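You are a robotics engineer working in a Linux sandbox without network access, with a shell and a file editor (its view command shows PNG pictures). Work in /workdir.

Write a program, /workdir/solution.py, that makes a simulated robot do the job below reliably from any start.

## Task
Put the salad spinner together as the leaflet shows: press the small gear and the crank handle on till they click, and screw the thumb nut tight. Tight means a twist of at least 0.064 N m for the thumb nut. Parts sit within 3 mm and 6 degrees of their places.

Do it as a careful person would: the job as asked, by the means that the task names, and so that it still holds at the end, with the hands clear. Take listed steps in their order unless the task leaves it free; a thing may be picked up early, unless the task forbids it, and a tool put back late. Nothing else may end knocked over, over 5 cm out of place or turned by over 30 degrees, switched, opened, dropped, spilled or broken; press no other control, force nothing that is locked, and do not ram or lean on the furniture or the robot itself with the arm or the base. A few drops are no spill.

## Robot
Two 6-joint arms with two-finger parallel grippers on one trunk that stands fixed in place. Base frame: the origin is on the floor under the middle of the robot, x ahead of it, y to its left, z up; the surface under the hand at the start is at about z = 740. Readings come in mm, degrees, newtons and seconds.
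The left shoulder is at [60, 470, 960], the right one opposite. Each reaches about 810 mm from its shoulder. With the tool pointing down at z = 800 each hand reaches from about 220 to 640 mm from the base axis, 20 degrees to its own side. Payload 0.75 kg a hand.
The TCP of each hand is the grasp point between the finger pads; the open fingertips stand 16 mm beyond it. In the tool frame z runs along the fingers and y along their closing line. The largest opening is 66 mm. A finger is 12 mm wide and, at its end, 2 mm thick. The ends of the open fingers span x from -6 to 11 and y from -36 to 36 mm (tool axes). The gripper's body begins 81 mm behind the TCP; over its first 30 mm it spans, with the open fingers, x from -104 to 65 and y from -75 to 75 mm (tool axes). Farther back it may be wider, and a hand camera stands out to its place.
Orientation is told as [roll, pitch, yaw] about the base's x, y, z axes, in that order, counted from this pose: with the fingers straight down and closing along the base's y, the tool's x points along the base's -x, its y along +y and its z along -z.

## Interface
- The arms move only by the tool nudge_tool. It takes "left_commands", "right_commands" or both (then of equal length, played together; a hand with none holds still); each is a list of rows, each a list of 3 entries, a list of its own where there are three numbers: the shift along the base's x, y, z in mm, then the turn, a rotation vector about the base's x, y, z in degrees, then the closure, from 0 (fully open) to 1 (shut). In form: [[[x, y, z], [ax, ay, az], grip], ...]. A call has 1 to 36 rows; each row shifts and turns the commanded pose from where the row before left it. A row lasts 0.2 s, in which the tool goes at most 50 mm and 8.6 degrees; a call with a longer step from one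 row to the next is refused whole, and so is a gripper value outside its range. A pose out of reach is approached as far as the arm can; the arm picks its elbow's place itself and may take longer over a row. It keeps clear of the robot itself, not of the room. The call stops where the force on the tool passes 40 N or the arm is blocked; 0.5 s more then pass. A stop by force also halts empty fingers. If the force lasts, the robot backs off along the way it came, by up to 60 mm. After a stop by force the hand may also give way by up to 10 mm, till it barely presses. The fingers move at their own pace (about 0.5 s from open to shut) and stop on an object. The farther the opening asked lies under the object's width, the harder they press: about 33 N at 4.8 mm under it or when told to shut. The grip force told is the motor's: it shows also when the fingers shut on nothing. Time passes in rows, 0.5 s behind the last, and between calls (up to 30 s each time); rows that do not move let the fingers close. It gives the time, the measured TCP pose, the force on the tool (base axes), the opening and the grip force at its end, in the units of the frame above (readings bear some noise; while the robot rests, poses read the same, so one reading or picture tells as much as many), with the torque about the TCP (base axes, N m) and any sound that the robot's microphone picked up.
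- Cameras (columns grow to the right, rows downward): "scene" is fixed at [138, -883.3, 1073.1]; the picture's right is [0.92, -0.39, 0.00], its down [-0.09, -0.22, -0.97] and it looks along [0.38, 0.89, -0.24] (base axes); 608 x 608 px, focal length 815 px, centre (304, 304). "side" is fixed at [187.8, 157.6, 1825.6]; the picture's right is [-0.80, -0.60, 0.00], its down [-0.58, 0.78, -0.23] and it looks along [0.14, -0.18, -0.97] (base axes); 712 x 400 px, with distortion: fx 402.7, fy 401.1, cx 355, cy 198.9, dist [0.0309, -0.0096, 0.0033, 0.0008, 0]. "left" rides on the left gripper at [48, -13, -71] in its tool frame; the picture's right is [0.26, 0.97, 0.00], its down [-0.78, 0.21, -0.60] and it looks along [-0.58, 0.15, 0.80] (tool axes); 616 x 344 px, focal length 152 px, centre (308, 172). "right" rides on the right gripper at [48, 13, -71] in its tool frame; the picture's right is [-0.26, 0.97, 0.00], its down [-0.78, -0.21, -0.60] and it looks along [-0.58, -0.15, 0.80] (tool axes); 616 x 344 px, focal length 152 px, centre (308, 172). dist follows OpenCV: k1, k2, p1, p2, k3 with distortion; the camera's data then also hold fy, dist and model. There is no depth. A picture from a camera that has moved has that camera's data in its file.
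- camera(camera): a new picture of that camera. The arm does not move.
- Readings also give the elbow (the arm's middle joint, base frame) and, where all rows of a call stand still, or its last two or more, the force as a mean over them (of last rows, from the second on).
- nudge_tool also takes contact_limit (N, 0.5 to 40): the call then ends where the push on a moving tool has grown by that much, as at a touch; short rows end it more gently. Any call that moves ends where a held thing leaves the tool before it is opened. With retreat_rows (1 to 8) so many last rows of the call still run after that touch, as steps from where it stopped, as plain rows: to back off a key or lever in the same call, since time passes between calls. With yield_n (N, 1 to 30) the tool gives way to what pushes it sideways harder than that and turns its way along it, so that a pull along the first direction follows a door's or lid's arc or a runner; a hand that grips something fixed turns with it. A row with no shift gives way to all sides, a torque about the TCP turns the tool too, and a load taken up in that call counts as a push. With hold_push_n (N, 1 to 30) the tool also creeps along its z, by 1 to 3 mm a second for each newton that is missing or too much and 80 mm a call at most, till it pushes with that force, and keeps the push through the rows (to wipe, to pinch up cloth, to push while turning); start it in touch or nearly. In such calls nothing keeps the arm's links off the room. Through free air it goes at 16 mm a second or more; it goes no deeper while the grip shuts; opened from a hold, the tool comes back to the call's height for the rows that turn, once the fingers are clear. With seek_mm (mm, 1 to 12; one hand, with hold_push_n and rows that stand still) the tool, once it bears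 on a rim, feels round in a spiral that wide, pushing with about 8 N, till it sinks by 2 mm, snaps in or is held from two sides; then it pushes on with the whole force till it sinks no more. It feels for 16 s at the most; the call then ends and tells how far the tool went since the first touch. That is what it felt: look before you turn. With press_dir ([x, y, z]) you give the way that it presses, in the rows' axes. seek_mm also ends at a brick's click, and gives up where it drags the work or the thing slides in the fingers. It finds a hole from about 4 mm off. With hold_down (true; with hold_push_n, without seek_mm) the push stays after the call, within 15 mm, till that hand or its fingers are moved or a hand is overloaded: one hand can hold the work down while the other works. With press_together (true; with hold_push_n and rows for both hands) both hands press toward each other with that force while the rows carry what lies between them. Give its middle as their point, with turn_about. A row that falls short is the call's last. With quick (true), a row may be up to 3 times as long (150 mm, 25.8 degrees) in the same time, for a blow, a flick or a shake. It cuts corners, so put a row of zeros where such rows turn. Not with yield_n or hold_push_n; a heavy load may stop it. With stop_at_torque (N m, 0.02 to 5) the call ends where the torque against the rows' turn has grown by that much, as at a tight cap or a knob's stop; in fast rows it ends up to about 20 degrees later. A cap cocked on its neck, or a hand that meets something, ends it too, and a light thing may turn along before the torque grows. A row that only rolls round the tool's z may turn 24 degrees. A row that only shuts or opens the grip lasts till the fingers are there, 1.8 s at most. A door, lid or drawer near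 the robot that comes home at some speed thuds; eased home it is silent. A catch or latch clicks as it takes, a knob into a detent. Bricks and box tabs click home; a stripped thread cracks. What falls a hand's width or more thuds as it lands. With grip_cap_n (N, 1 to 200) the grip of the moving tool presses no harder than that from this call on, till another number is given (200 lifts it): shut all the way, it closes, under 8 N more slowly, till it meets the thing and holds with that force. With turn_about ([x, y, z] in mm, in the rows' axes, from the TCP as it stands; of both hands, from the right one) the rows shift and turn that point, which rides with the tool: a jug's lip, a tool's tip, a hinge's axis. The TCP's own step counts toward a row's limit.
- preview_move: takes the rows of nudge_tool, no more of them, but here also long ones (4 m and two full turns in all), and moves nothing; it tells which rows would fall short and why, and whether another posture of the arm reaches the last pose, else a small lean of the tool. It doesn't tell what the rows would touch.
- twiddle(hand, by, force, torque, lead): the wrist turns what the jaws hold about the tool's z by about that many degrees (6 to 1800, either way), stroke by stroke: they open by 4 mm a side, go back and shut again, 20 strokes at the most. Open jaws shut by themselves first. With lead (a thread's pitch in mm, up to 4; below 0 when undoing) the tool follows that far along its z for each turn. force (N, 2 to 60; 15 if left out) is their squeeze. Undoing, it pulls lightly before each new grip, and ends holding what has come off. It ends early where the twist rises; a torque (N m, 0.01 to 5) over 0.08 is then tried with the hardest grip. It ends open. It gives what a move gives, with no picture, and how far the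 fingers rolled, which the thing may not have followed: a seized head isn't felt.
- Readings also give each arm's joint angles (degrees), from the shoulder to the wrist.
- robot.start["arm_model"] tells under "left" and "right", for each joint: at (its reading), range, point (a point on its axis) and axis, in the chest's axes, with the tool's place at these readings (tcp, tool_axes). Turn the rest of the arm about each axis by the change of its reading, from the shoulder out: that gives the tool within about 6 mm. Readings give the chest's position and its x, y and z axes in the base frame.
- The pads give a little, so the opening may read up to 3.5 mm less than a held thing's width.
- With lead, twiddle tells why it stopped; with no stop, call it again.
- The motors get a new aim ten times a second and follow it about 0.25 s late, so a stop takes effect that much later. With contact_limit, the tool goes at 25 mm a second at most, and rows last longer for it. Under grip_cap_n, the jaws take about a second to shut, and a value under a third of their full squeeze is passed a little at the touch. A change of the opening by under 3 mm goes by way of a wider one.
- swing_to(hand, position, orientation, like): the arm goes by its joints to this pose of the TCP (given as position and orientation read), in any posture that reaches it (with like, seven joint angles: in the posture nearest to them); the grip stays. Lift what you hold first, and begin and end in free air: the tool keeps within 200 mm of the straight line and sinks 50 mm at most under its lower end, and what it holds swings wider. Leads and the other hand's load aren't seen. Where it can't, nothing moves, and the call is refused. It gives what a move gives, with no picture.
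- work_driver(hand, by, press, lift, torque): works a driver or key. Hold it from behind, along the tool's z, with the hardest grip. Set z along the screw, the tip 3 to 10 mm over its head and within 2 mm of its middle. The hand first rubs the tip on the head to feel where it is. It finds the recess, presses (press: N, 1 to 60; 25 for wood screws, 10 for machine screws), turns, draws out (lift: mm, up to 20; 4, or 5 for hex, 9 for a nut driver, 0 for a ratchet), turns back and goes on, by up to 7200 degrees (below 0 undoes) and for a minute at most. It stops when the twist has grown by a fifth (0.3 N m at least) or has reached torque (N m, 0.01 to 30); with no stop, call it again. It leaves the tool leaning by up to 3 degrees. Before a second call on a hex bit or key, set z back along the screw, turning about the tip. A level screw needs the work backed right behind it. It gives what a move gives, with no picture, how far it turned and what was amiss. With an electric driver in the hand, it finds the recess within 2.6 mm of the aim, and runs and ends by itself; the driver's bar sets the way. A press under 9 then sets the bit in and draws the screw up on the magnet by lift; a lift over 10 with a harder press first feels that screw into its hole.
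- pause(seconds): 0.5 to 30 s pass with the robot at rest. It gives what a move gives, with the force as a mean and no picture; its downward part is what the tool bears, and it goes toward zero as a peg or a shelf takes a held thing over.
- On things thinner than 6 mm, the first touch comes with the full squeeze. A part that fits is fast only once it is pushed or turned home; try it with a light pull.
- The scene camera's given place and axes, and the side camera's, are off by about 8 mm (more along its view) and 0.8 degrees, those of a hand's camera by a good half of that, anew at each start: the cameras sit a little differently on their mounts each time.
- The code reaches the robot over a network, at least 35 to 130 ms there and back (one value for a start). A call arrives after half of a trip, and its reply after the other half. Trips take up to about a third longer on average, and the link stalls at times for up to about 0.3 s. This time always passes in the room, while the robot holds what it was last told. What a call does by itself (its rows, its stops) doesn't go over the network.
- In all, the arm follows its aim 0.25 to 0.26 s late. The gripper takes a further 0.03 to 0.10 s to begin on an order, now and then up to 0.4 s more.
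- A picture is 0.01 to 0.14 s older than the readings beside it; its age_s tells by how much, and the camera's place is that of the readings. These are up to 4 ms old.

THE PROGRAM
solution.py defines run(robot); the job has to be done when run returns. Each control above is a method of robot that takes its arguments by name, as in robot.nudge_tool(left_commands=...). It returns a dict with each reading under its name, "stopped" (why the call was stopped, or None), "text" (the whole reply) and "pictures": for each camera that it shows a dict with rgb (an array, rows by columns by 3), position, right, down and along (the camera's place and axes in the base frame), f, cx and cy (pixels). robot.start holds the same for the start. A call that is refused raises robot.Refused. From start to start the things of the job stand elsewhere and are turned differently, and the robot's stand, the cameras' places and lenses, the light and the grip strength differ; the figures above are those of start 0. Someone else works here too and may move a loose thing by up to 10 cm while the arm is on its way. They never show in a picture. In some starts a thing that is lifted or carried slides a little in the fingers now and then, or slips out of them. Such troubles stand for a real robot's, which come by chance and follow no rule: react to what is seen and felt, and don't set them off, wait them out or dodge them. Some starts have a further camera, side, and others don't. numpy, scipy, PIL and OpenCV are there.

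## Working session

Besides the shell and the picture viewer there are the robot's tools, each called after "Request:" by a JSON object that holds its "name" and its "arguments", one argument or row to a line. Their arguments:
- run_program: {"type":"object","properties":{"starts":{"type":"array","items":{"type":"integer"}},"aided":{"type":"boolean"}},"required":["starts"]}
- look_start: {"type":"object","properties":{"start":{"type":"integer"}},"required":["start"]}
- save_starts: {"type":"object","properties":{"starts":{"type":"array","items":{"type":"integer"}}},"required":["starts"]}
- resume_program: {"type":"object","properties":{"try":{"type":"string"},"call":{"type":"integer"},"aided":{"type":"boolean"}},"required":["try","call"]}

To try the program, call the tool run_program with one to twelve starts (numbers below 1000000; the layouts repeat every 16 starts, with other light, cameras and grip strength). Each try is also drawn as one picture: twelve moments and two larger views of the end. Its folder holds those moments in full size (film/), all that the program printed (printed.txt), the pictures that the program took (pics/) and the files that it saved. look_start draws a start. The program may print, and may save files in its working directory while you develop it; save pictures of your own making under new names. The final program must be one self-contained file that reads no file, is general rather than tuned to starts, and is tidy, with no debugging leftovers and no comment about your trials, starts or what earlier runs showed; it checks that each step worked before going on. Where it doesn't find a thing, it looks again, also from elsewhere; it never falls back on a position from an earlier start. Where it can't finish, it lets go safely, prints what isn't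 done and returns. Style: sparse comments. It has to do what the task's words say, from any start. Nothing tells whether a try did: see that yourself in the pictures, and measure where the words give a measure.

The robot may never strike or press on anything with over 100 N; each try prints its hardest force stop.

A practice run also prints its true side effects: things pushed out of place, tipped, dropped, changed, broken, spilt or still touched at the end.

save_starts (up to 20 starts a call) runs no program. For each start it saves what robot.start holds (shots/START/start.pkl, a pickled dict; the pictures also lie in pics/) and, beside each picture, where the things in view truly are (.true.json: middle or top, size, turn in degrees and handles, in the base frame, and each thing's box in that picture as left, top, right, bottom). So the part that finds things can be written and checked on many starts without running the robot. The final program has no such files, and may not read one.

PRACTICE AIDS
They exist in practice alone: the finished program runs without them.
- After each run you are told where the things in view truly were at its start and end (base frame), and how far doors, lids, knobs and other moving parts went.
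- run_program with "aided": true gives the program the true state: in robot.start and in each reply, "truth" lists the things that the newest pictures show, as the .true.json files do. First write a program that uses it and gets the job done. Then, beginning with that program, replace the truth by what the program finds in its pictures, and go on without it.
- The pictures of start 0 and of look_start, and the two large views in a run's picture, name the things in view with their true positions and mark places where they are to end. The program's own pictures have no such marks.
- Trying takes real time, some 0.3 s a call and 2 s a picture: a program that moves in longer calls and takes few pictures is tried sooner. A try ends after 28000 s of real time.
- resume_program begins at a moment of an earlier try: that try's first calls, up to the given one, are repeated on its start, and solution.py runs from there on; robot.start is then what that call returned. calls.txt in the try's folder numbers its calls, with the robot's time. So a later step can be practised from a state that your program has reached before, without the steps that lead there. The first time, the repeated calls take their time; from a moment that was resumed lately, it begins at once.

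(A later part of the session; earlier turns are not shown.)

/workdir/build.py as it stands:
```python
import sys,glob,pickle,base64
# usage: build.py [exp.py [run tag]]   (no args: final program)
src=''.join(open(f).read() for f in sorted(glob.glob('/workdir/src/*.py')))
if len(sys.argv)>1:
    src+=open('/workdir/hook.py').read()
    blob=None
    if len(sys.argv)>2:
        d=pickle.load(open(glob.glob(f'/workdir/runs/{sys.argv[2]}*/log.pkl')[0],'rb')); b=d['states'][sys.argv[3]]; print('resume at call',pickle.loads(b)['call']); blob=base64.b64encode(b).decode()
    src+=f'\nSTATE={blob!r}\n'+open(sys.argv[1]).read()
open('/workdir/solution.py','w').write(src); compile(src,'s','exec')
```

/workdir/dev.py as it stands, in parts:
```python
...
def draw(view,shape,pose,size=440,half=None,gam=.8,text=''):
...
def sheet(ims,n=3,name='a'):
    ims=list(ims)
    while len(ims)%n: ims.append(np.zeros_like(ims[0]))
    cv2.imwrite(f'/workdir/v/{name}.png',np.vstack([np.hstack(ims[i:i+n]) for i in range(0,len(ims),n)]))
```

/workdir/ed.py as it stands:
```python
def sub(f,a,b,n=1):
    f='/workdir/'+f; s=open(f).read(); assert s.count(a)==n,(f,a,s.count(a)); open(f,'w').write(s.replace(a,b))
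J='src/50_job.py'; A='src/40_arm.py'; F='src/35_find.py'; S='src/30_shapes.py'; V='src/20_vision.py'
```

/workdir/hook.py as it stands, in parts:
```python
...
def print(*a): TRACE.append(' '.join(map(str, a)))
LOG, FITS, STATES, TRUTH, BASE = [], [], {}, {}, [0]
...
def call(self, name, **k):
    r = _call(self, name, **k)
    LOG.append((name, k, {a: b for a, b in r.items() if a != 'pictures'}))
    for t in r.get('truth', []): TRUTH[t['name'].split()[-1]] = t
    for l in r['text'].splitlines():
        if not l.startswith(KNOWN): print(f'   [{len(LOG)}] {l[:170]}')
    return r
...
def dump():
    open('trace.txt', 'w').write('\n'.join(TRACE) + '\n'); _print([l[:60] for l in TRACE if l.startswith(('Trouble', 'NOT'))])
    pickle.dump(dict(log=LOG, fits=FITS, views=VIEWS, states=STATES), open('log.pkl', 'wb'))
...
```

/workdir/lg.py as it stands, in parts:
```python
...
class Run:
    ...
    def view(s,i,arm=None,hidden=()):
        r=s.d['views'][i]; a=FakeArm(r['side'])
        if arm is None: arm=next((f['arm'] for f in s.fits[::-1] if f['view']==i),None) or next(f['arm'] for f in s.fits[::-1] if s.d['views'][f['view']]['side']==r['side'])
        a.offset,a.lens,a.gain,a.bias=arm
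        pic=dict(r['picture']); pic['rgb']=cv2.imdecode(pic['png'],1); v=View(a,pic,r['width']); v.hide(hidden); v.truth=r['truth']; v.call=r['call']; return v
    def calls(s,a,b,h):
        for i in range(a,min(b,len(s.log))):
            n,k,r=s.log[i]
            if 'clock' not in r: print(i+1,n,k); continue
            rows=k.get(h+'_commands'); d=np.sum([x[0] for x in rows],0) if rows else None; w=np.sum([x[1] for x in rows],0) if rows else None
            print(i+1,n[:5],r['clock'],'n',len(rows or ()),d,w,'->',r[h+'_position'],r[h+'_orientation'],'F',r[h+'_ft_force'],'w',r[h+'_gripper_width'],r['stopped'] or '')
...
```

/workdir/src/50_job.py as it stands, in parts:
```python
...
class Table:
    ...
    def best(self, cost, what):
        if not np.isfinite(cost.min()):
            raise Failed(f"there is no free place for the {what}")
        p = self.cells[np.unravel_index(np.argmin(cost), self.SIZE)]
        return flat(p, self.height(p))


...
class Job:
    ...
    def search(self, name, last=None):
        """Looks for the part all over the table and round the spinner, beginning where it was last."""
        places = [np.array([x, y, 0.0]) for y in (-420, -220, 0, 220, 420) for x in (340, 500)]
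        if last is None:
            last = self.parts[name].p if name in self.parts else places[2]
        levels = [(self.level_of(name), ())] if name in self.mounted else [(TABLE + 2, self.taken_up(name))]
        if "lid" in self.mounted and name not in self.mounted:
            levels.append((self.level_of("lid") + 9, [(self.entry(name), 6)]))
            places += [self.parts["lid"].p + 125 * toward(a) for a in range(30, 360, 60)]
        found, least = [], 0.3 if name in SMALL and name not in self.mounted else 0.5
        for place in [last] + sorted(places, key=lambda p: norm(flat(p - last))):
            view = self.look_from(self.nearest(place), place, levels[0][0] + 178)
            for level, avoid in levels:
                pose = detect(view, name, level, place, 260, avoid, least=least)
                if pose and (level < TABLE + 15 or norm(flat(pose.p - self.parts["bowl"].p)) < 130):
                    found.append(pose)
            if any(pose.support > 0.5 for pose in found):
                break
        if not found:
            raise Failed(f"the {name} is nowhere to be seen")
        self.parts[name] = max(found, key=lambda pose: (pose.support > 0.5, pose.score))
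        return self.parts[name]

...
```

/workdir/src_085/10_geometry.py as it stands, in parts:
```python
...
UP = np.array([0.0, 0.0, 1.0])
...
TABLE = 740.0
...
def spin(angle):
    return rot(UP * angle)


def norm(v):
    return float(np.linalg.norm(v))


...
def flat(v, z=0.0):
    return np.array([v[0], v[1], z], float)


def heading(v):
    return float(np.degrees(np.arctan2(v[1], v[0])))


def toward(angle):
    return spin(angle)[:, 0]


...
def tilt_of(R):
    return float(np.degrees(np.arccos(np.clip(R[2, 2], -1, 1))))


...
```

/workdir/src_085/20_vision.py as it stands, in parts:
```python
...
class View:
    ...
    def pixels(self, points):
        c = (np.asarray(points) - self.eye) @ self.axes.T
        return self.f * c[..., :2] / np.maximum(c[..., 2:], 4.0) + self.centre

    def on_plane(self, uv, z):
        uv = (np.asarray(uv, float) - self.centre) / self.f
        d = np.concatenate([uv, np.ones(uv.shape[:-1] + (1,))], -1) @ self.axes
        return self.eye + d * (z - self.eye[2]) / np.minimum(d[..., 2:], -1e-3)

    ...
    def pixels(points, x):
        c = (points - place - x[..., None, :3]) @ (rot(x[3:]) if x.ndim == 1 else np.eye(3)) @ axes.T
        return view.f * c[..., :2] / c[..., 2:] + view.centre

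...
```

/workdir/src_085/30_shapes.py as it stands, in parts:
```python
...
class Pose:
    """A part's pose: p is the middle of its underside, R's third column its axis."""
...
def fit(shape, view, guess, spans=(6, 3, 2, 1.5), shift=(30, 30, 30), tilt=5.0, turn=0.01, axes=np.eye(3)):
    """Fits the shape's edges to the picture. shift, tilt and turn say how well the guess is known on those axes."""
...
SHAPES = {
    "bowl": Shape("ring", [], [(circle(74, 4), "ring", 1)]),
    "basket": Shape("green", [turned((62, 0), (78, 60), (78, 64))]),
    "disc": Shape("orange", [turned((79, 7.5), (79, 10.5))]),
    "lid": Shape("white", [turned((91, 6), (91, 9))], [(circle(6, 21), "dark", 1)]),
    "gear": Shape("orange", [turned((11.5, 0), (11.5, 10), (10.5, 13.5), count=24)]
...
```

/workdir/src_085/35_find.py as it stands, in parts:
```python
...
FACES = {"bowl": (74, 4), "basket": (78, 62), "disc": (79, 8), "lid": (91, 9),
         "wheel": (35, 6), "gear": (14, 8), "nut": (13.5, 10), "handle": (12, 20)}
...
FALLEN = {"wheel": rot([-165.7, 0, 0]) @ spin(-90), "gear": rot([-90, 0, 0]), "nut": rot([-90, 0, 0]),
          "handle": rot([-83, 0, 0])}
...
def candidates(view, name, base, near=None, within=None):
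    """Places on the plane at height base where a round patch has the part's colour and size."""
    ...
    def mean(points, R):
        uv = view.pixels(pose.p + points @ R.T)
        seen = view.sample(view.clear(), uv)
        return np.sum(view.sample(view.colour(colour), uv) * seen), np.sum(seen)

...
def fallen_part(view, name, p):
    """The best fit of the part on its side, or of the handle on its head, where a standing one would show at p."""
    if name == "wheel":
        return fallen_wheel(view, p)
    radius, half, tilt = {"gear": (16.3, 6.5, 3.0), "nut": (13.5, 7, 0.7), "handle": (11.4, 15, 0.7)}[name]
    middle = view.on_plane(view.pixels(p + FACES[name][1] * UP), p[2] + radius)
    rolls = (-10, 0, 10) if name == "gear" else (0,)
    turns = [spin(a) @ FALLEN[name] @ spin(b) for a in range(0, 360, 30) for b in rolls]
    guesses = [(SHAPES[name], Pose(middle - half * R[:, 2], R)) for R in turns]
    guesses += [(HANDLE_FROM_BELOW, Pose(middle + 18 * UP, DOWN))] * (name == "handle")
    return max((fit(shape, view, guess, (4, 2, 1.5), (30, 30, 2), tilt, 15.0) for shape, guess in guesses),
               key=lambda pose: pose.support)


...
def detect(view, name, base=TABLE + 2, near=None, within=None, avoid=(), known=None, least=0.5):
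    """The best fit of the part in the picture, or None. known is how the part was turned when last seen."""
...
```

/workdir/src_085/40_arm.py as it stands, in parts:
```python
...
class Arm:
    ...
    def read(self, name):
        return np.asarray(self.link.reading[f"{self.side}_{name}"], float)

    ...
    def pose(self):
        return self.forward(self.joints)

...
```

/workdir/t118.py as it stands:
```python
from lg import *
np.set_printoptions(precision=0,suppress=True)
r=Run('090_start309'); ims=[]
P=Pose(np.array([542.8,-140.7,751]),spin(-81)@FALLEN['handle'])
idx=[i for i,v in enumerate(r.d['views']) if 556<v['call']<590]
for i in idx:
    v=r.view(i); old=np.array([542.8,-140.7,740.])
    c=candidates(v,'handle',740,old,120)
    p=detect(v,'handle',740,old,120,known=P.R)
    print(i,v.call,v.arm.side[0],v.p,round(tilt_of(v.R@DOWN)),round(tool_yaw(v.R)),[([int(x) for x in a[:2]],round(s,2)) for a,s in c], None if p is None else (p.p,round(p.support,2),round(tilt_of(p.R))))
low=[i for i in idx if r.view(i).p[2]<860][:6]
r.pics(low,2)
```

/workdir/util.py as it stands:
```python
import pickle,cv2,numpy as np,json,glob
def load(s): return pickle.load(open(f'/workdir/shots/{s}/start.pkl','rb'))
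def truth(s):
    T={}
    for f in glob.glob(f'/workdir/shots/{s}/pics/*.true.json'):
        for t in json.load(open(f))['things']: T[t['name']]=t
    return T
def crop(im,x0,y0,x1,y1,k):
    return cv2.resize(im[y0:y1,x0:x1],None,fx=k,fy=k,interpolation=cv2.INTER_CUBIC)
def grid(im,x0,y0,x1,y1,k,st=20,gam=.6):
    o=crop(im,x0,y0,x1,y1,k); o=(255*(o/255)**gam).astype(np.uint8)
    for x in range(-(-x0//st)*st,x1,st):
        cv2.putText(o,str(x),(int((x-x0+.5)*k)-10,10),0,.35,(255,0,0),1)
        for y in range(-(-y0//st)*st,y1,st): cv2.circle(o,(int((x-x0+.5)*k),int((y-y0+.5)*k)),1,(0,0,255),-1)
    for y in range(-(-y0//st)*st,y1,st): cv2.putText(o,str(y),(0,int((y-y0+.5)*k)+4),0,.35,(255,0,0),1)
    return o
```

View /workdir/v/a.png

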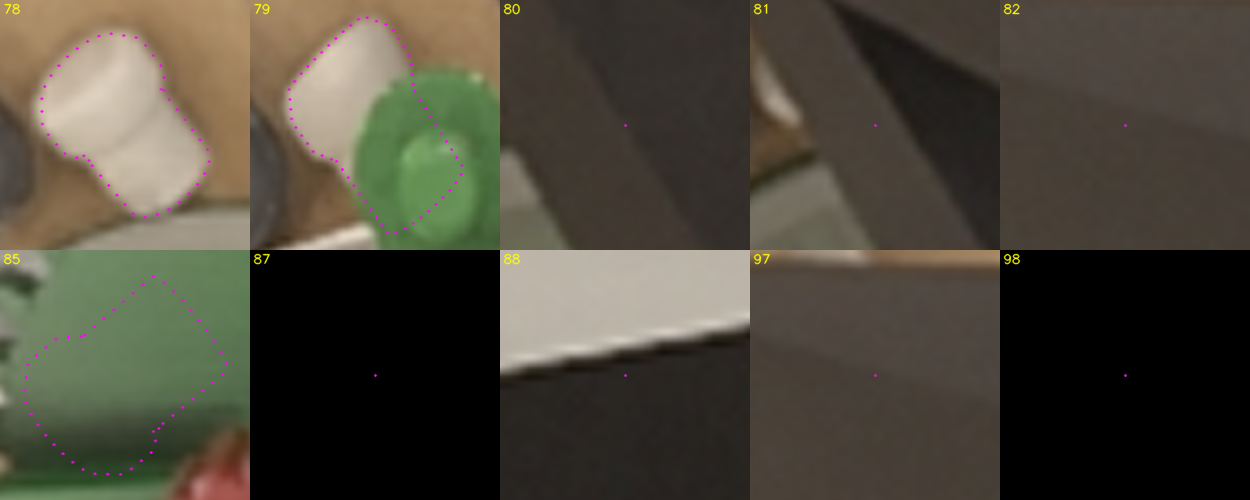

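```bash
cd /workdir && sed -i 's/round(tool_yaw(v.R))/round(heading(v.R[:,1])-90)/' t118.py && python3 t118.py | cut -c1-200
```

```text
99 557 r [368.   1. 911.] 0 57 [([560, -134], 0.79), ([540, -134], 0.63), ([528, -38], 0.45)] (array([ 544., -140.,  749.]), 0.83, 83)
100 560 r [ 560. -133.  804.] 15 5 [([558, -136], 0.82), ([540, -138], 0.42)] None
101 563 r [ 543. -139.  921.] 7 34 [([558, -138], 0.88), ([434, -36], 0.33)] (array([ 543., -141.,  749.]), 0.92, 83)
102 565 r [ 558. -138.  801.] 30 9 [([560, -138], 0.8), ([542, -140], 0.58), ([646, -180], 0.27)] None
103 568 r [ 541. -142.  918.] 7 34 [([558, -138], 0.87), ([540, -140], 0.35)] (array([ 543., -140.,  749.]), 1.0, 83)
104 570 r [ 562. -138.  805.] 15 9 [([558, -138], 0.82), ([540, -140], 0.38)] (array([ 560., -138.,  736.]), 0.57, 0)
105 573 r [ 540. -141.  920.] 7 34 [([558, -138], 0.87), ([428, -36], 0.33), ([540, -140], 0.32)] (array([ 544., -142.,  749.]), 0.95, 83)
106 575 r [ 561. -140.  800.] 30 8 [([560, -138], 0.8), ([542, -140], 0.57)] None
107 578 r [ 543. -143.  919.] 7 34 [([558, -138], 0.88), ([540, -140], 0.3)] (array([ 544., -141.,  749.]), 0.95, 83)
108 580 r [ 560. -136.  804.] 15 10 [([558, -136], 0.83), ([540, -138], 0.39)] None
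109 583 r [ 544. -140.  917.] 6 34 [([558, -138], 0.88), ([434, -36], 0.31)] (array([ 544., -141.,  749.]), 0.9, 83)
110 585 r [ 559. -140.  805.] 30 9 [([560, -138], 0.82), ([542, -140], 0.58)] None
111 588 r [ 544. -141.  919.] 6 34 [([558, -138], 0.88), ([434, -36], 0.36)] (array([ 543., -141.,  749.]), 0.95, 83)
```

View /workdir/v/a.png

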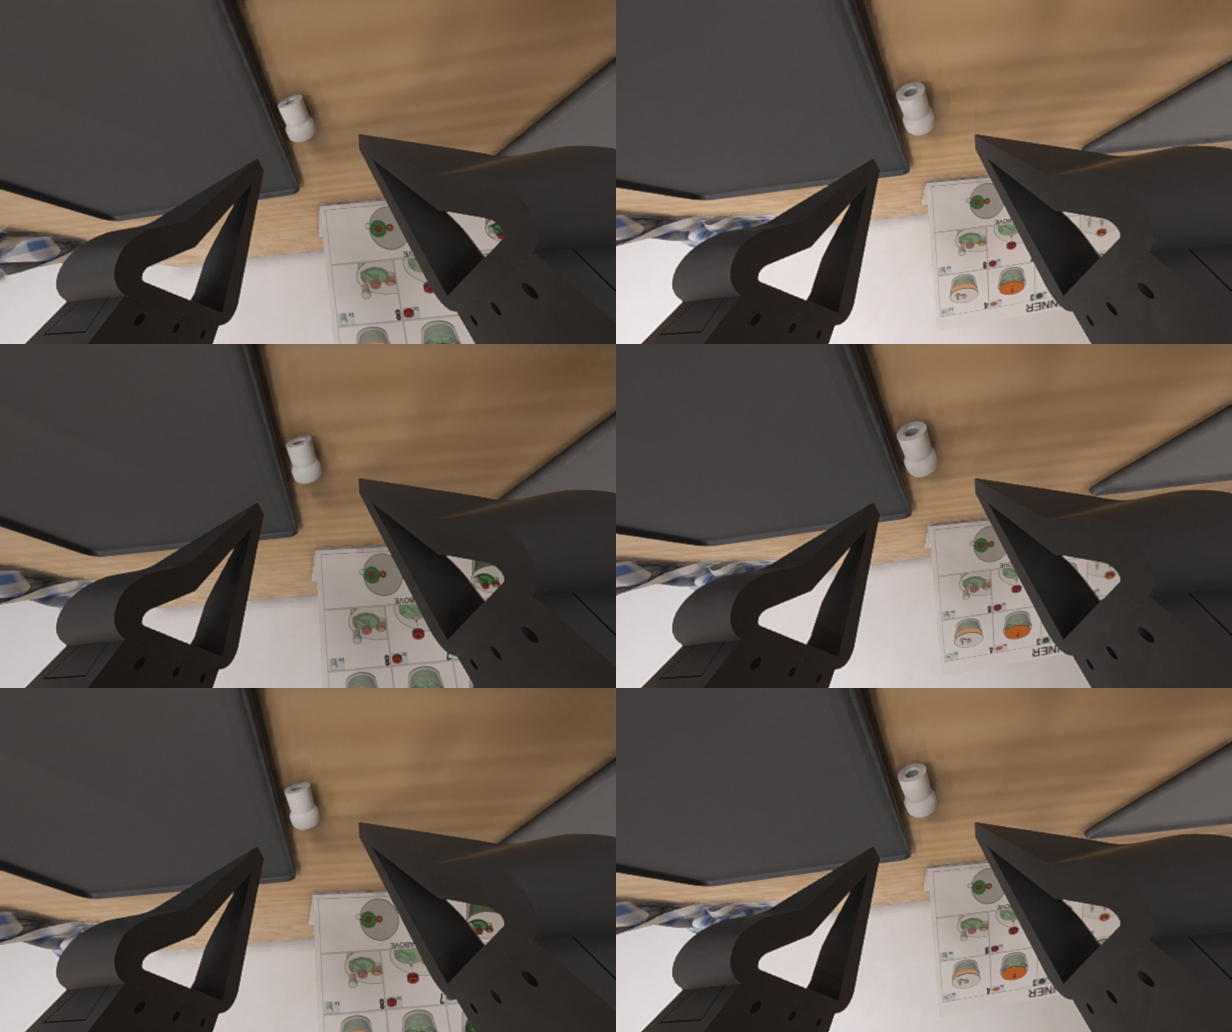

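```bash
cd /workdir && cat src/30_shapes.py | sed -n 1,117p; cat > t119.py <<'E'
from lg import *
np.set_printoptions(precision=1,suppress=True)
r=Run('090_start309'); ims=[]
P=Pose(np.array([542.8,-140.7,751]),spin(-81)@FALLEN['handle'])
for i in (100,102,104,106,110):
    v=r.view(i); old=np.array([542.8,-140.7,740.])
    c=candidates(v,'handle',740,old,120)
    a=fallen_part(v,'handle',c[0][0]); b=fit(SHAPES['handle'],v,P,(8,4,2,1.5),(30,30,2),0.7,15.0)
    print(i,a.p,round(a.support,2),round(tilt_of(a.R)),round(heading(a.R[:,0])),'|',b.p,round(b.support,2),round(heading(b.R[:,0])))
    ims+=[draw(v,SHAPES['handle'],a,240,text=str(i)),draw(v,SHAPES['handle'],b,240,text='from known')]
sheet(ims[::2]+ims[1::2],5,'a')
E
python3 t119.py
```

```text
# ---------------------------------------------------------------- the parts' shapes

def circle(radius, z, x=0.0, count=48):
    a = np.linspace(0, 2 * np.pi, count, endpoint=False)
    return np.c_[x + radius * np.cos(a), radius * np.sin(a), np.full(count, float(z))]


def turned(*profile, x=0.0, count=48):
    return np.vstack([circle(r, z, x, count) for r, z in profile])


def teeth(count, profile, z0, z1):
    tooth = np.array([(r, s * half, z) for r, half in profile for s in (1, -1) for z in (z0, z1)], float)
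    return [tooth @ spin(360 * i / count).T for i in range(count)]


def bar(x0, x1, half, z0, z1):
    return np.array([(x, y, z) for x in (x0, x1) for y in (-half, half) for z in (z0, z1)], float)


class Shape:
    """Convex solids whose joint outline shows in one colour, and rings that bound a colour or a dark hole."""

    def __init__(self, colour, solids, rings=()):
        self.colour, self.solids, self.rings = colour, solids, rings

    def outline(self, view, p, R, spacing=2.0):
        """Visible edges as (points in the part's frame, pixels, outward normals, colour)."""
        found = []
        hulls = []
        for solid in self.solids:
            uv = view.pixels(p + solid @ R.T)
            order = cv2.convexHull(uv.astype(np.float32), returnPoints=False).ravel()
            hulls.append((solid[order], uv[order]))
        if hulls:
            points, uv, normals = map(np.vstack, zip(*(self.along(view, p, R, *h, spacing) for h in hulls)))
            mask = np.zeros(np.array(view.rgb.shape[:2]) * 2, np.uint8)
            for _, corners in hulls:
                cv2.fillConvexPoly(mask, np.rint(corners * 32).astype(np.int32), 1, shift=4)
            free = view.sample(mask.astype(np.float32), (uv + normals) * 2) < 0.4
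            found.append((points[free], uv[free], normals[free], self.colour))
        for ring, colour, side in self.rings:
            points, uv, normals = self.along(view, p, R, ring, view.pixels(p + ring @ R.T), spacing / 2)
            found.append((points, uv, normals * side, colour))
        visible = []
        for points, uv, normals, colour in found:
            keep = np.minimum(view.sample(view.clear(), uv), view.sample(view.clear(), uv + normals)) > 0.9
            visible.append((points[keep], uv[keep], normals[keep], colour))
        return [edge for edge in visible if len(edge[0])]

    @staticmethod
    def along(view, p, R, corners, uv, spacing):
        step = np.roll(uv, -1, 0) - uv
        length = np.maximum(np.linalg.norm(step, axis=1), 1e-6)
        ends = np.cumsum(length)
        count = int(np.clip(ends[-1] / spacing, 8, 260))
        at = (np.arange(count) + 0.5) * ends[-1] / count
        i = np.searchsorted(ends, at)
        points = corners[i] + (np.roll(corners, -1, 0) - corners)[i] * (1 - (ends[i] - at) / length[i])[:, None]
        sense = np.sign(np.sum(uv[:, 0] * step[:, 1] - uv[:, 1] * step[:, 0]))
        return points, view.pixels(p + points @ R.T), sense * np.c_[step[i, 1], -step[i, 0]] / length[i, None]


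class Pose:
    """A part's pose: p is the middle of its underside, R's third column its axis."""

    def __init__(self, p, R=np.eye(3), support=0.0, count=0, info=None):
        self.p, self.R, self.support, self.count, self.info = np.array(p, float), R, support, count, info

    def at(self, x=0.0, z=0.0):
        return self.p + self.R @ [x, 0, z]


def fit(shape, view, guess, spans=(6, 3, 2, 1.5), shift=(30, 30, 30), tilt=5.0, turn=0.01, axes=np.eye(3)):
    """Fits the shape's edges to the picture. shift, tilt and turn say how well the guess is known on those axes."""
    sigma = np.r_[shift, np.ones(2) * tilt, turn]
    pose = lambda v: (guess.p + axes @ v[:3], rot(axes @ v[3:]) @ guess.R)
    x, H, seen = np.zeros(6), None, []

    def misses(v):
        p, R = pose(v)
        return np.concatenate([np.sum((view.pixels(p + points @ R.T) - edges) * normals, 1) * sure
                               for points, normals, edges, sure in seen])

    for span in spans:
        seen = [(points, normals, *view.edges(uv, normals, colour, span))
                for points, uv, normals, colour in shape.outline(view, *pose(x))]
        if not seen:
            return Pose(guess.p, guess.R)
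        x, H = solve(misses, x, max(0.35, span / 5), lambda v: v / sigma, steps=3)
    sure = np.concatenate([edge[-1] for edge in seen])
    hits = (np.abs(misses(x)) < 0.9 * sure) & (sure > 0.25)
    return Pose(*pose(x), float(hits.mean()), int(hits.sum()), H)


STUD, PIN = 49.5, 48.0
SHAPES = {
    "bowl": Shape("ring", [], [(circle(74, 4), "ring", 1)]),
    "basket": Shape("green", [turned((62, 0), (78, 60), (78, 64))]),
    "disc": Shape("orange", [turned((79, 7.5), (79, 10.5))]),
    "lid": Shape("white", [turned((91, 6), (91, 9))], [(circle(6, 21), "dark", 1)]),
    "gear": Shape("orange", [turned((11.5, 0), (11.5, 10), (10.5, 13.5), count=24)]
                  + teeth(12, [(11, 2.0), (16.3, 0.7)], 0, 10)),
    "wheel": Shape("green", [turned((33, 0), (33, 8)), turned((11, 8), (11, 22), count=24),
                             bar(0, PIN + 3, 5.7, 16, 22), turned((9.2, 21), (9.2, 22), x=PIN, count=24),
                             turned((4, 22), (4, 37), x=PIN, count=16)]
                   + teeth(30, [(32.5, 2.0), (37.5, 0.7)], 0, 8), [(circle(5.3, 22), "dark", 1)]),
    "nut": Shape("red", [turned((9, 0), (13.5, 3), (13.5, 14), count=32)]),
    "handle": Shape("white", [turned((9.5, 0), (9.5, 20), count=32),
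                              turned((9.5, 16), (12, 20), (12, 26), (9, 30), count=32)]),
}
HELD = {**SHAPES, "basket": Shape("green", SHAPES["basket"].solids, [
    (circle(74.4, 56), "green", -1), (circle(69.3, 36.5), "green", 1), (circle(67.5, 30), "green", -1)])}
WHEEL_FROM_BELOW = Shape("green", SHAPES["wheel"].solids, [(circle(5.3, 0), "dark", 1)])
HANDLE_FROM_BELOW = Shape("white", SHAPES["handle"].solids, [(circle(4.3, 0), "dark", 1)])
STUD_TIP = Shape("dark", [turned((4, -9), (4, -1), (3.2, 0), count=16)])
100 [ 547.2 -139.6  750.4] 0.4 83 -82 | [ 542.5 -140.2  750.3] 0.97 -82
102 [ 588.8 -138.2  748.6] 0.4 83 89 | [ 542.7 -140.8  750.5] 0.92 -82
104 [ 548.2 -139.7  749.8] 0.4 83 -87 | [ 542.9 -140.8  750.4] 0.96 -81
106 [ 587.8 -138.9  748.8] 0.41 83 87 | [ 542.7 -140.6  750.2] 0.92 -82
110 [ 588.3 -138.4  749. ] 0.39 83 89 | [ 542.8 -140.9  750.4] 0.95 -82
```

View /workdir/v/a.png

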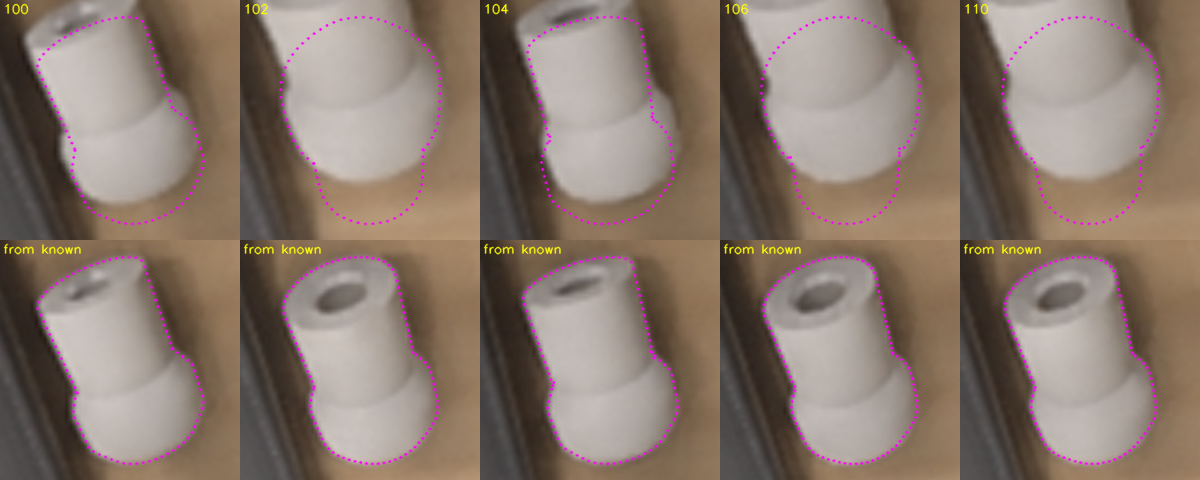

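```bash
cd /workdir && cat > t120.py <<'E'
from lg import *
import sys
# collect views of non-upright handle/gear/nut on the table
out=[]
for d in sorted(glob.glob('runs/0[5-9]*/log.pkl')):
    tag=d.split('/')[1]
    if tag[:3] not in ('059','076','086','090','071','072','073','083','084','085'): continue
    try: r=Run(tag)
    except Exception as e: continue
    n={}
    for i,v in enumerate(r.d['views']):
        for name in ('handle','gear','nut'):
            t=v['truth'].get(name)
            if not t or not 730<t['centre'][2]<765 or t.get('tilt',0)<10 or v['width']<60: continue
            try: w=r.view(i)
            except StopIteration: continue
            c=np.array(t['centre'])
            if norm(flat(w.p-c))>60: continue
            key=(name,round(c[0]/20),round(c[1]/20),w.p[2]<860); n[key]=n.get(key,0)+1
            if n[key]<=2: out.append((tag,i,name,t))
pickle.dump(out,open('t120.pkl','wb'))
from collections import Counter
print(Counter((o[2],int(round(o[3]['tilt']/15)*15)) for o in out))
r=Run('090_start313'); np.set_printoptions(precision=0,suppress=True); r.calls(240,255,'right')
E
timeout 500 python3 t120.py | cut -c1-600; nproc
```

```text
Counter({('handle', 90): 95, ('nut', 90): 93, ('gear', 90): 61, ('gear', 180): 53, ('nut', 180): 39, ('handle', 180): 7, ('handle', 60): 4, ('gear', 30): 4, ('gear', 15): 4, ('gear', 165): 4, ('handle', 150): 3, ('handle', 75): 2, ('handle', 120): 2, ('handle', 165): 1, ('handle', 105): 1, ('nut', 15): 1})
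241 nudge 270.7 n 13 [ 144. -113.   -9.] [ -1.   1. -99.] -> [498.6, -119.6, 913.2] [-0.2, -1.9, -44.0] F [-9.8, -7.7, -1.6] w 65.8 
242 nudge 272.1 n 4 [  -7.   -0. -114.] [ 2.  0. -0.] -> [492.1, -118.3, 804.9] [1.7, -0.6, -44.7] F [0.0, 1.3, 2.6] w 65.8 
243 camera {'camera': 'right'}
244 nudge 274.1 n 1 [  4.   4. -15.] [ 1. -1.  1.] -> [492.7, -116.2, 785.7] [1.9, -0.3, -44.3] F [-5.6, -5.0, 0.9] w 49.1 
245 nudge 275.1 n 2 [ -3.  -4. -18.] [-1.  0.  0.] -> [492.1, -118.4, 771.3] [1.7, -0.7, -43.8] F [1.7, 1.0, 2.2] w 49.1 
246 nudge 275.9 n 1 [ 4.  5. -2.] [ 1. -0. -1.] -> [493.1, -117.4, 765.2] [1.7, -0.5, -43.9] F [-7.3, -5.8, 2.5] w 49.1 
247 nudge 276.7 n 1 [ 0.  0. -3.] [-0. -0. -0.] -> [493.9, -116.7, 763.5] [1.7, -0.4, -43.9] F [-7.9, -7.2, 2.2] w 49.1 
248 nudge 277.9 n 2 [0. 0. 0.] [0. 0. 0.] -> [494.9, -116.1, 763.8] [2.0, -0.8, -42.1] F [-4.5, -4.0, 2.9] w 6.6 
249 nudge 279.1 n 2 [0. 0. 0.] [0. 0. 0.] -> [494.1, -115.3, 763.0] [1.9, -0.3, -44.4] F [-8.3, -6.7, 1.2] w 48.4 
250 nudge 280.8 n 5 [ 3.  3. 65.] [ 1. -1.  0.] -> [495.3, -115.3, 810.4] [1.9, -0.5, -44.3] F [1.4, 0.1, -3.9] w 48.4 
251 nudge 283.8 n 11 [ -3.  -2. -10.] [-2. -2. 70.] -> [493.8, -112.7, 809.9] [2.6, -1.7, 25.8] F [5.8, 4.8, -2.3] w 65.4 
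252 camera {'camera': 'right'}
253 nudge 285.1 n 3 [ -0.   0. 115.] [ 0. -0.  0.] -> [495.2, -113.1, 915.9] [2.4, -0.9, 26.0] F [0.9, 1.1, -3.4] w 65.4 
254 nudge 286.1 n 2 [-6. -3.  1.] [-1. -1. 10.] -> [491.9, -114.2, 919.7] [1.0, -1.6, 35.6] F [8.1, 7.2, -0.5] w 65.4 
255 camera {'camera': 'right'}
2
```

```bash
cd /workdir && cat > t121.py <<'E'
from lg import *
np.set_printoptions(precision=0,suppress=True)
for tag in ('090_start313','086_start194','090_start307','088_start286'):
    r=Run(tag); last=None
    for i,(n,k,rep) in enumerate(r.log):
        for t in rep.get('truth',[]):
            if t['name'].startswith('black'):
                c=np.r_[t['centre'][:2],t['yaw']]
                if last is None or np.abs(c-last).max()>2.5: print(tag,i+1,c,t['tilt']); last=c
r=Run('090_start313'); r.calls(284,297,'right')
E
python3 t121.py | cut -c1-170
cat > t122.py <<'E'
from lg import *
import dev,sys
S=pickle.load(open('t120.pkl','rb')); runs={}
def variant(view,name,p,spans,half,extra=False):
    radius, _, tilt = {"gear": (16.3, 6.5, 3.0), "nut": (13.5, 7, 0.7), "handle": (11.4, 15, 0.7)}[name]
    middle = view.on_plane(view.pixels(p + FACES[name][1] * UP), p[2] + radius)
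    turns = [spin(a) @ FALLEN[name] for a in range(0, 360, 30)]
    return max((fit(SHAPES[name], view, Pose(middle - half * R[:, 2], R), spans, (30, 30, 2), tilt, 15.0) for R in turns), key=lambda pose: pose.support)
res=[]
for tag,i,name,t in S:
    if name!='handle' or not 50<t['tilt']<130: continue
    if tag not in runs: runs={tag:Run(tag)}
    v=runs[tag].view(i); c=candidates(v,name,742,v.p*[1,1,0],120)
    c=[x for x in c if norm(flat(x[0]-t['centre']))<35]
    if not c: print('no cand',tag,i); continue
    row=[variant(v,name,c[0][0],sp,h).support for sp,h in (((4,2,1.5),15),((8,4,2,1.5),15),((4,2,1.5),19),((8,4,2,1.5),18))]
    res.append([v.p[2]<860,t['tilt'],*row])
    if min(row)<0.7: print(tag,i,int(v.p[2]),t['tilt'],np.round(row,2))
res=np.array(res)
for low in (0,1):
    x=res[res[:,0]==low][:,2:]; print(low,len(x),(x>0.7).sum(0),x.mean(0).round(2))
E
timeout 550 python3 t122.py
```

```text
090_start313 1 [ 440. -255.  -90.] 0
090_start313 248 [ 389. -237. -110.] 0
086_start194 1 [ 490. -205.  -90.] 0
086_start194 537 [ 487. -201.  -90.] 0
086_start194 547 [ 482. -201.  -91.] 0
086_start194 561 [ 456. -224. -100.] 0
086_start194 562 [ 449. -229. -102.] 0
086_start194 602 [ 449. -226. -103.] 0
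086_start194 616 [ 450. -223. -104.] 0
086_start194 653 [ 450. -220. -104.] 0
090_start307 1 [ 490. -205.  -90.] 0
090_start307 165 [ 493. -198.  -91.] 0
088_start286 1 [ 540. -255.  -90.] 0
088_start286 246 [ 536. -251.  -91.] 0
285 nudge 351.8 n 3 [  13.    8. -107.] [ 1. -0. -0.] -> [572.7, -191.7, 801.3] [0.8, -1.1, 5.0] F [-10.2, -6.2, 1.0] w 65.4 
286 camera {'camera': 'right'}
287 nudge 356.5 n 18 [-12.  11.  16.] [-50.   2. 120.] -> [558.7, -182.6, 805.2] [-0.6, 31.7, 132.3] F [9.8, 8.6, -4.1] w 65.4 
288 camera {'camera': 'right'}
289 nudge 358.3 n 3 [ -1.  -7. -23.] [ 0. -4. 12.] -> [556.0, -188.1, 782.6] [-4.0, 33.7, 142.6] F [8.1, 6.6, -4.2] w 48.8 
290 nudge 359.3 n 2 [ -3.   3. -30.] [-1.  1.  0.] -> [555.6, -187.5, 765.2] [-3.6, 34.1, 143.0] F [-6.3, -6.0, 2.2] w 48.8 
291 nudge 360.1 n 1 [ 1.  0. -4.] [ 0. -0. -0.] -> [556.2, -187.1, 761.0] [-3.6, 34.2, 142.8] F [-5.7, -5.6, 2.5] w 48.8 
292 nudge 360.9 n 1 [-0. -0. -3.] [ 0. -0. -0.] -> [556.4, -187.4, 758.1] [-3.8, 34.2, 142.6] F [-5.8, -4.7, 3.5] w 48.8 
293 nudge 362.1 n 2 [0. 0. 0.] [0. 0. 0.] -> [556.6, -187.3, 758.2] [-4.0, 34.2, 142.2] F [-4.4, -4.8, 3.3] w 30.8 
294 nudge 363.5 n 4 [ 1.  0. 40.] [ 1. -1. -0.] -> [556.9, -187.5, 783.7] [-3.8, 34.3, 142.2] F [6.4, 5.1, -5.2] w 30.8 
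295 nudge 365.4 n 6 [  2.  -0. 132.] [ 0. -1.  0.] -> [560.8, -184.0, 911.8] [-4.1, 34.6, 142.3] F [0.7, 0.6, -5.0] w 30.8 
296 nudge 368.8 n 14 [ -45. -131.   -4.] [ 65.  44. -49.] -> [518.8, -315.0, 918.4] [2.7, -46.9, 92.2] F [8.8, -0.4, -2.2] w 30.8 
297 nudge 370.2 n 4 [ -3.   0. -92.] [1. 1. 2.] -> [515.6, -312.1, 839.8] [2.4, -48.3, 93.9] F [-1.0, -1.2, 2.6] w 29.9 
059_start113 18 799 83 [1.   1.   0.66 1.  ]
059_start113 23 810 85 [0.94 0.94 0.51 0.94]
059_start113 44 803 83 [0.95 0.97 0.61 0.97]
059_start115 22 801 83 [0.95 0.95 0.6  0.95]
059_start71 24 799 83 [0.81 0.81 0.68 0.82]
059_start71 37 802 82 [0.6  0.86 0.56 0.6 ]
059_start71 45 799 116 [0.77 0.77 0.64 0.78]
059_start71 52 800 83 [0.82 0.82 0.66 0.81]
059_start75 14 799 82 [1.   0.98 0.46 1.  ]
059_start75 15 805 83 [0.89 0.89 0.51 0.87]
059_start75 32 802 83 [0.88 0.88 0.69 0.88]
059_start96 16 802 110 [0.69 0.72 0.63 0.68]
059_start97 29 802 83 [0.36 0.62 0.36 0.43]
059_start97 31 800 83 [0.33 0.46 0.36 0.43]
059_start99 24 810 96 [0.42 0.58 0.6  0.63]
059_start99 36 800 83 [0.95 0.97 0.64 0.95]
076_start183 27 803 85 [0.82 0.85 0.6  0.85]
076_start186 17 800 83 [0.95 0.95 0.6  0.95]
086_start194 79 916 83 [0.32 0.52 0.52 0.52]
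086_start194 104 814 83 [0.5  0.66 0.46 0.53]
086_start195 80 806 83 [0.39 0.89 0.79 1.  ]
090_start308 80 804 60 [0.54 0.77 0.75 0.75]
090_start308 81 921 60 [0.68 0.74 0.71 0.71]
090_start308 82 811 60 [0.48 0.55 0.37 0.53]
090_start308 83 920 60 [0.62 0.65 0.69 0.73]
090_start309 100 803 83 [0.37 0.96 0.96 0.97]
090_start309 102 801 83 [0.25 0.34 0.39 0.92]
0 29 [26 27 27 28] [0.92 0.94 0.93 0.93]
1 75 [64 69 54 68] [0.86 0.9  0.82 0.9 ]
```

```bash
cd /workdir && cat > t123.py <<'E'
from lg import *
import sys
S=pickle.load(open('t120.pkl','rb')); runs={}
def variant(view,name,p,spans,halves):
    radius, _, tilt = {"gear": (16.3, 6.5, 3.0), "nut": (13.5, 7, 0.7), "handle": (11.4, 15, 0.7)}[name]
    middle = view.on_plane(view.pixels(p + FACES[name][1] * UP), p[2] + radius)
    rolls = (-10, 0, 10) if name == "gear" else (0,)
    turns = [spin(a) @ FALLEN[name] @ spin(b) for a in range(0, 360, 30) for b in rolls]
    return max((fit(SHAPES[name], view, Pose(middle - half * R[:, 2], R), spans, (30, 30, 2), tilt, 15.0) for R in turns for half in halves), key=lambda pose: pose.support)
W=(8,4,2,1.5); N=(4,2,1.5); mode=sys.argv[1]; res=[]
if mode=='h':
  for tag,i,name,t in S:
    if name!='handle' or not 50<t['tilt']<160: continue
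    if tag not in runs: runs={tag:Run(tag)}
    v=runs[tag].view(i); c=[x for x in candidates(v,name,742,v.p*[1,1,0],120) if norm(flat(x[0]-t['centre']))<35]
    if not c: continue
    a=variant(v,name,c[0][0],W,(14,19)); b=fit(SHAPES[name],v,a,W,(30,30,3),12.0,15.0)
    res.append((t['tilt'],a.support,b.support,tilt_of(b.R)))
    if abs(t['tilt']-83)>4 or a.support<0.8: print(tag,i,int(v.p[2]),t['tilt'],'%.2f -> %.2f t%.0f'%res[-1][1:])
  res=np.array(res); print(len(res),(res[:,1:3]>0.7).sum(0))
else:
  # standing handles: how well does the lying model fit them?
  for d in sorted(glob.glob('runs/08[0289]*/log.pkl')):
    tag=d.split('/')[1]; r=Run(tag)
    for i,w in enumerate(r.d['views']):
        t=w['truth'].get('handle')
        if not t or t['centre'][2]>765 or t['tilt']>5 or w['width']<60: continue
        v=r.view(i)
        if norm(flat(v.p-t['centre']))>(250 if i>5 else 0): continue
        c=[x for x in candidates(v,'handle',742,np.array(t['centre']),100) if norm(flat(x[0]-t['centre']))<35]
        if not c: continue
        s=max(fit(SHAPES['handle'],v,Pose(c[0][0]+sh),N,(30,30,3),0.7).support for sh in [0]+[3*toward(a) for a in range(0,360,90)])
        if s<0.85:
            a=variant(v,'handle',c[0][0],N,(15,)).support; b=variant(v,'handle',c[0][0],W,(14,19)).support
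        else: a=b=0
        res.append((norm(flat(v.p-t['centre']))<60,s,a,b))
        if max(a,b)>max(s+0.1,0.7): print(tag,i,int(norm(flat(v.p-t['centre']))),np.round(res[-1][1:],2))
  res=np.array(res); print(len(res),res[:,0].sum(),[(int(((res[:,k]>0.7)&(res[:,k]>res[:,1]+0.1)).sum())) for k in (2,3)])
E
(timeout 500 python3 t123.py h > /tmp/h.txt 2>&1 &) ; timeout 500 python3 t123.py s; cat /tmp/h.txt
```

```text
080_start247 8 126 [0.22 0.35 0.9 ]
082_start267 13 187 [0.12 0.43 1.  ]
082_start267 37 188 [0.72 0.9  0.9 ]
088_start282 70 160 [0.53 0.81 0.81]
088_start286 49 49 [0.1  0.3  0.81]
088_start289 41 209 [0.18 0.19 0.8 ]
373 58.0 [2, 6]
059_start115 32 928 83 0.79 -> 0.90 t77
059_start71 16 802 153 0.52 -> 0.58 t87
059_start71 17 917 153 0.59 -> 0.73 t93
059_start71 18 812 153 0.50 -> 0.53 t80
059_start71 30 804 88 0.88 -> 0.96 t88
059_start71 44 916 116 0.90 -> 0.90 t85
059_start71 45 799 116 0.77 -> 0.82 t79
059_start75 36 802 83 0.79 -> 0.81 t79
059_start96 16 802 110 0.73 -> 0.93 t77
059_start97 29 802 83 0.62 -> 0.62 t82
059_start97 31 800 83 0.63 -> 0.63 t82
059_start99 24 810 96 0.62 -> 0.68 t80
086_start194 79 916 83 0.52 -> 0.51 t84
086_start194 104 814 83 0.64 -> 0.64 t83
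090_start308 80 804 60 0.77 -> 0.82 t83
090_start308 81 921 60 0.74 -> 1.00 t66
090_start308 82 811 60 0.57 -> 0.98 t63
090_start308 83 920 60 0.73 -> 1.00 t67
107 [ 98 100]
```

```bash
cd /workdir && cat > e205.py <<'E'
from ed import *
sub(F,'''"handle": (11.4, 15, 0.7)}[name]''','''"handle": (11.4, 17, 0.7)}[name]''')
sub(F,'''    rolls = (-10, 0, 10) if name == "gear" else (0,)
''','''    rolls = (-10, 0, 10) if name == "gear" else (0,)
    spans = (8, 4, 2, 1.5) if name == "handle" else (4, 2, 1.5)
''')
sub(F,'''    return max((fit(shape, view, guess, (4, 2, 1.5), (30, 30, 2), tilt, 15.0) for shape, guess in guesses),
               key=lambda pose: pose.support)
''','''    best = max((fit(shape, view, guess, spans, (30, 30, 2), tilt, 15.0) for shape, guess in guesses),
               key=lambda pose: pose.support)
    if name != "handle":
        return best
    propped = fit(SHAPES[name], view, best, spans, (30, 30, 3), 12.0, 15.0)
    return propped if propped.support > best.support + 0.12 else best
''')
sub(J,'''                if pose and (level < TABLE + 15 or norm(flat(pose.p - self.parts["bowl"].p)) < 130):
                    found.append(pose)
''','''                if pose is None or name == "handle" and pose.score < 0.3:  # other things are white too
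                    continue
                if level < TABLE + 15 or norm(flat(pose.p - self.parts["bowl"].p)) < 130:
                    found.append(pose)
''')
E
python3 e205.py; cat > t124.py <<'E'
from lg import *
import sys
np.set_printoptions(precision=0,suppress=True)
if sys.argv[1]=='a':
    S=pickle.load(open('t120.pkl','rb')); runs={}; n=ok=0; sc=[]
    for tag,i,name,t in S:
        if name!='handle': continue
        if tag not in runs: runs={tag:Run(tag)}
        v=runs[tag].view(i); p=detect(v,name,742,v.p*[1,1,0],70)
        good=p is not None and abs(tilt_of(p.R)-t['tilt'])<35; n+=1; ok+=good
        if good: sc.append(p.score)
        else: print(tag,i,int(v.p[2]),t['tilt'],p and (round(p.support,2),round(tilt_of(p.R))))
    print(ok,n,np.round(sorted(sc)[:8],2).tolist())
else:
    r=Run('090_start306'); sc=[]
    idx=[i for i,v in enumerate(r.d['views']) if v['call']>450][:110]
    for i in idx:
        v=r.view(i)
        if v.p[2]<890: continue
        for level,avoid in ((742,[(np.array([370,33,0.]),85)]),(829,[])):
            p=detect(v,'handle',level,v.p*[1,1,0],260,avoid,least=0.3)
            if p and (level<800 or norm(flat(p.p-[370,33,0]))<130): sc.append((round(p.score,2),round(p.support,2),p.count,round(tilt_of(p.R)),i,p.p.round().tolist()))
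    print(*sorted(sc)[-8:],sep='\n')
E
(timeout 280 python3 t124.py a > /tmp/h.txt 2>&1 &) ; timeout 280 python3 t124.py b; sleep 5; cat /tmp/h.txt; sed -n 1,30p hook.py
```

```text
(0.26, 0.44, 18, 0, 101, [287.0, 7.0, 829.0])
(0.26, 0.45, 17, 0, 159, [288.0, 5.0, 829.0])
(0.26, 0.46, 11, 0, 166, [326.0, -82.0, 742.0])
(0.28, 0.5, 14, 0, 113, [318.0, -50.0, 742.0])
(0.3, 0.44, 8, 0, 185, [398.0, -50.0, 742.0])
(0.33, 0.52, 12, 0, 157, [401.0, -53.0, 742.0])
(0.35, 0.5, 9, 0, 115, [399.0, -51.0, 742.0])
(0.37, 0.53, 10, 0, 97, [396.0, -50.0, 742.0])
059_start71 17 917 153 (0.71, 0)
059_start71 20 920 171 (0.74, 0)
059_start97 29 802 83 None
059_start97 31 800 83 None
059_start99 24 810 96 (0.57, 0)
086_start194 79 916 83 None
086_start194 104 814 83 None
108 115 [0.44, 0.45, 0.45, 0.45, 0.47, 0.49, 0.55, 0.56]


# ================================================================ dev hooks
import pickle, base64, traceback, time
np.set_printoptions(precision=2, suppress=True, linewidth=220)
TRACE = []
_print = print
def print(*a): TRACE.append(' '.join(map(str, a)))
LOG, FITS, STATES, TRUTH, BASE = [], [], {}, {}, [0]
_call, _look, _fit = Link.call, Arm.look, fit
KNOWN = ('left_', 'right_', 'chest', 'clock', 'taken', 'stops so far', 'left joints', 'right joints')
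def call(self, name, **k):
    r = _call(self, name, **k)
    LOG.append((name, k, {a: b for a, b in r.items() if a != 'pictures'}))
    for t in r.get('truth', []): TRUTH[t['name'].split()[-1]] = t
    for l in r['text'].splitlines():
        if not l.startswith(KNOWN): print(f'   [{len(LOG)}] {l[:170]}')
    return r
Link.call = call
_vinit = View.__init__
VIEWS = []
def vinit(self, arm, picture, width):
    _vinit(self, arm, picture, width); self.index = len(VIEWS); self.call = len(LOG)
    VIEWS.append(dict(side=arm.side, call=len(LOG), width=width, picture={**{a: b for a, b in picture.items() if a != 'rgb'}, 'png': cv2.imencode('.png', np.ascontiguousarray(picture['rgb']))[1]}, truth=dict(TRUTH)))
View.__init__ = vinit
def fit(shape, views, guess, *a, **k):
    r = _fit(shape, views, guess, *a, **k); v = views
    name = next((n for D in (SHAPES, HELD) for n, s in D.items() if s is shape), "stud" if shape is STUD_TIP else "head" if shape is HANDLE_FROM_BELOW else "below" if shape is WHEEL_FROM_BELOW else "?")
    FITS.append(dict(view=v.index, name=name, guess=(guess.p, guess.R), args=(a, k), result=(r.p, r.R, r.support, r.count), hidden=v.hidden,
                     arm=(v.arm.offset.copy(), v.arm.lens, v.arm.gain, v.arm.bias), by=traceback.extract_stack()[-2].name, by2=traceback.extract_stack()[-3].name))
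```

```bash
cd /workdir && python3 - <<'E'
from ed import *
sub(J,'''                if pose is None or name == "handle" and pose.score < 0.3:  # other things are white too
                    continue
''','''                if pose is None or name == "handle" and pose.score < 0.4 and pose.support < 0.6:
                    continue  # other things are white too
''')
s=open('hook.py').read()
s=s.replace("def call(self, name, **k):\n","def call(self, name, **k):\n    if len(LOG) > 800: raise RuntimeError('CAP')\n")
open('hook.py','w').write(s)
E
python3 build.py x24.py
```

```text
(no output)
```

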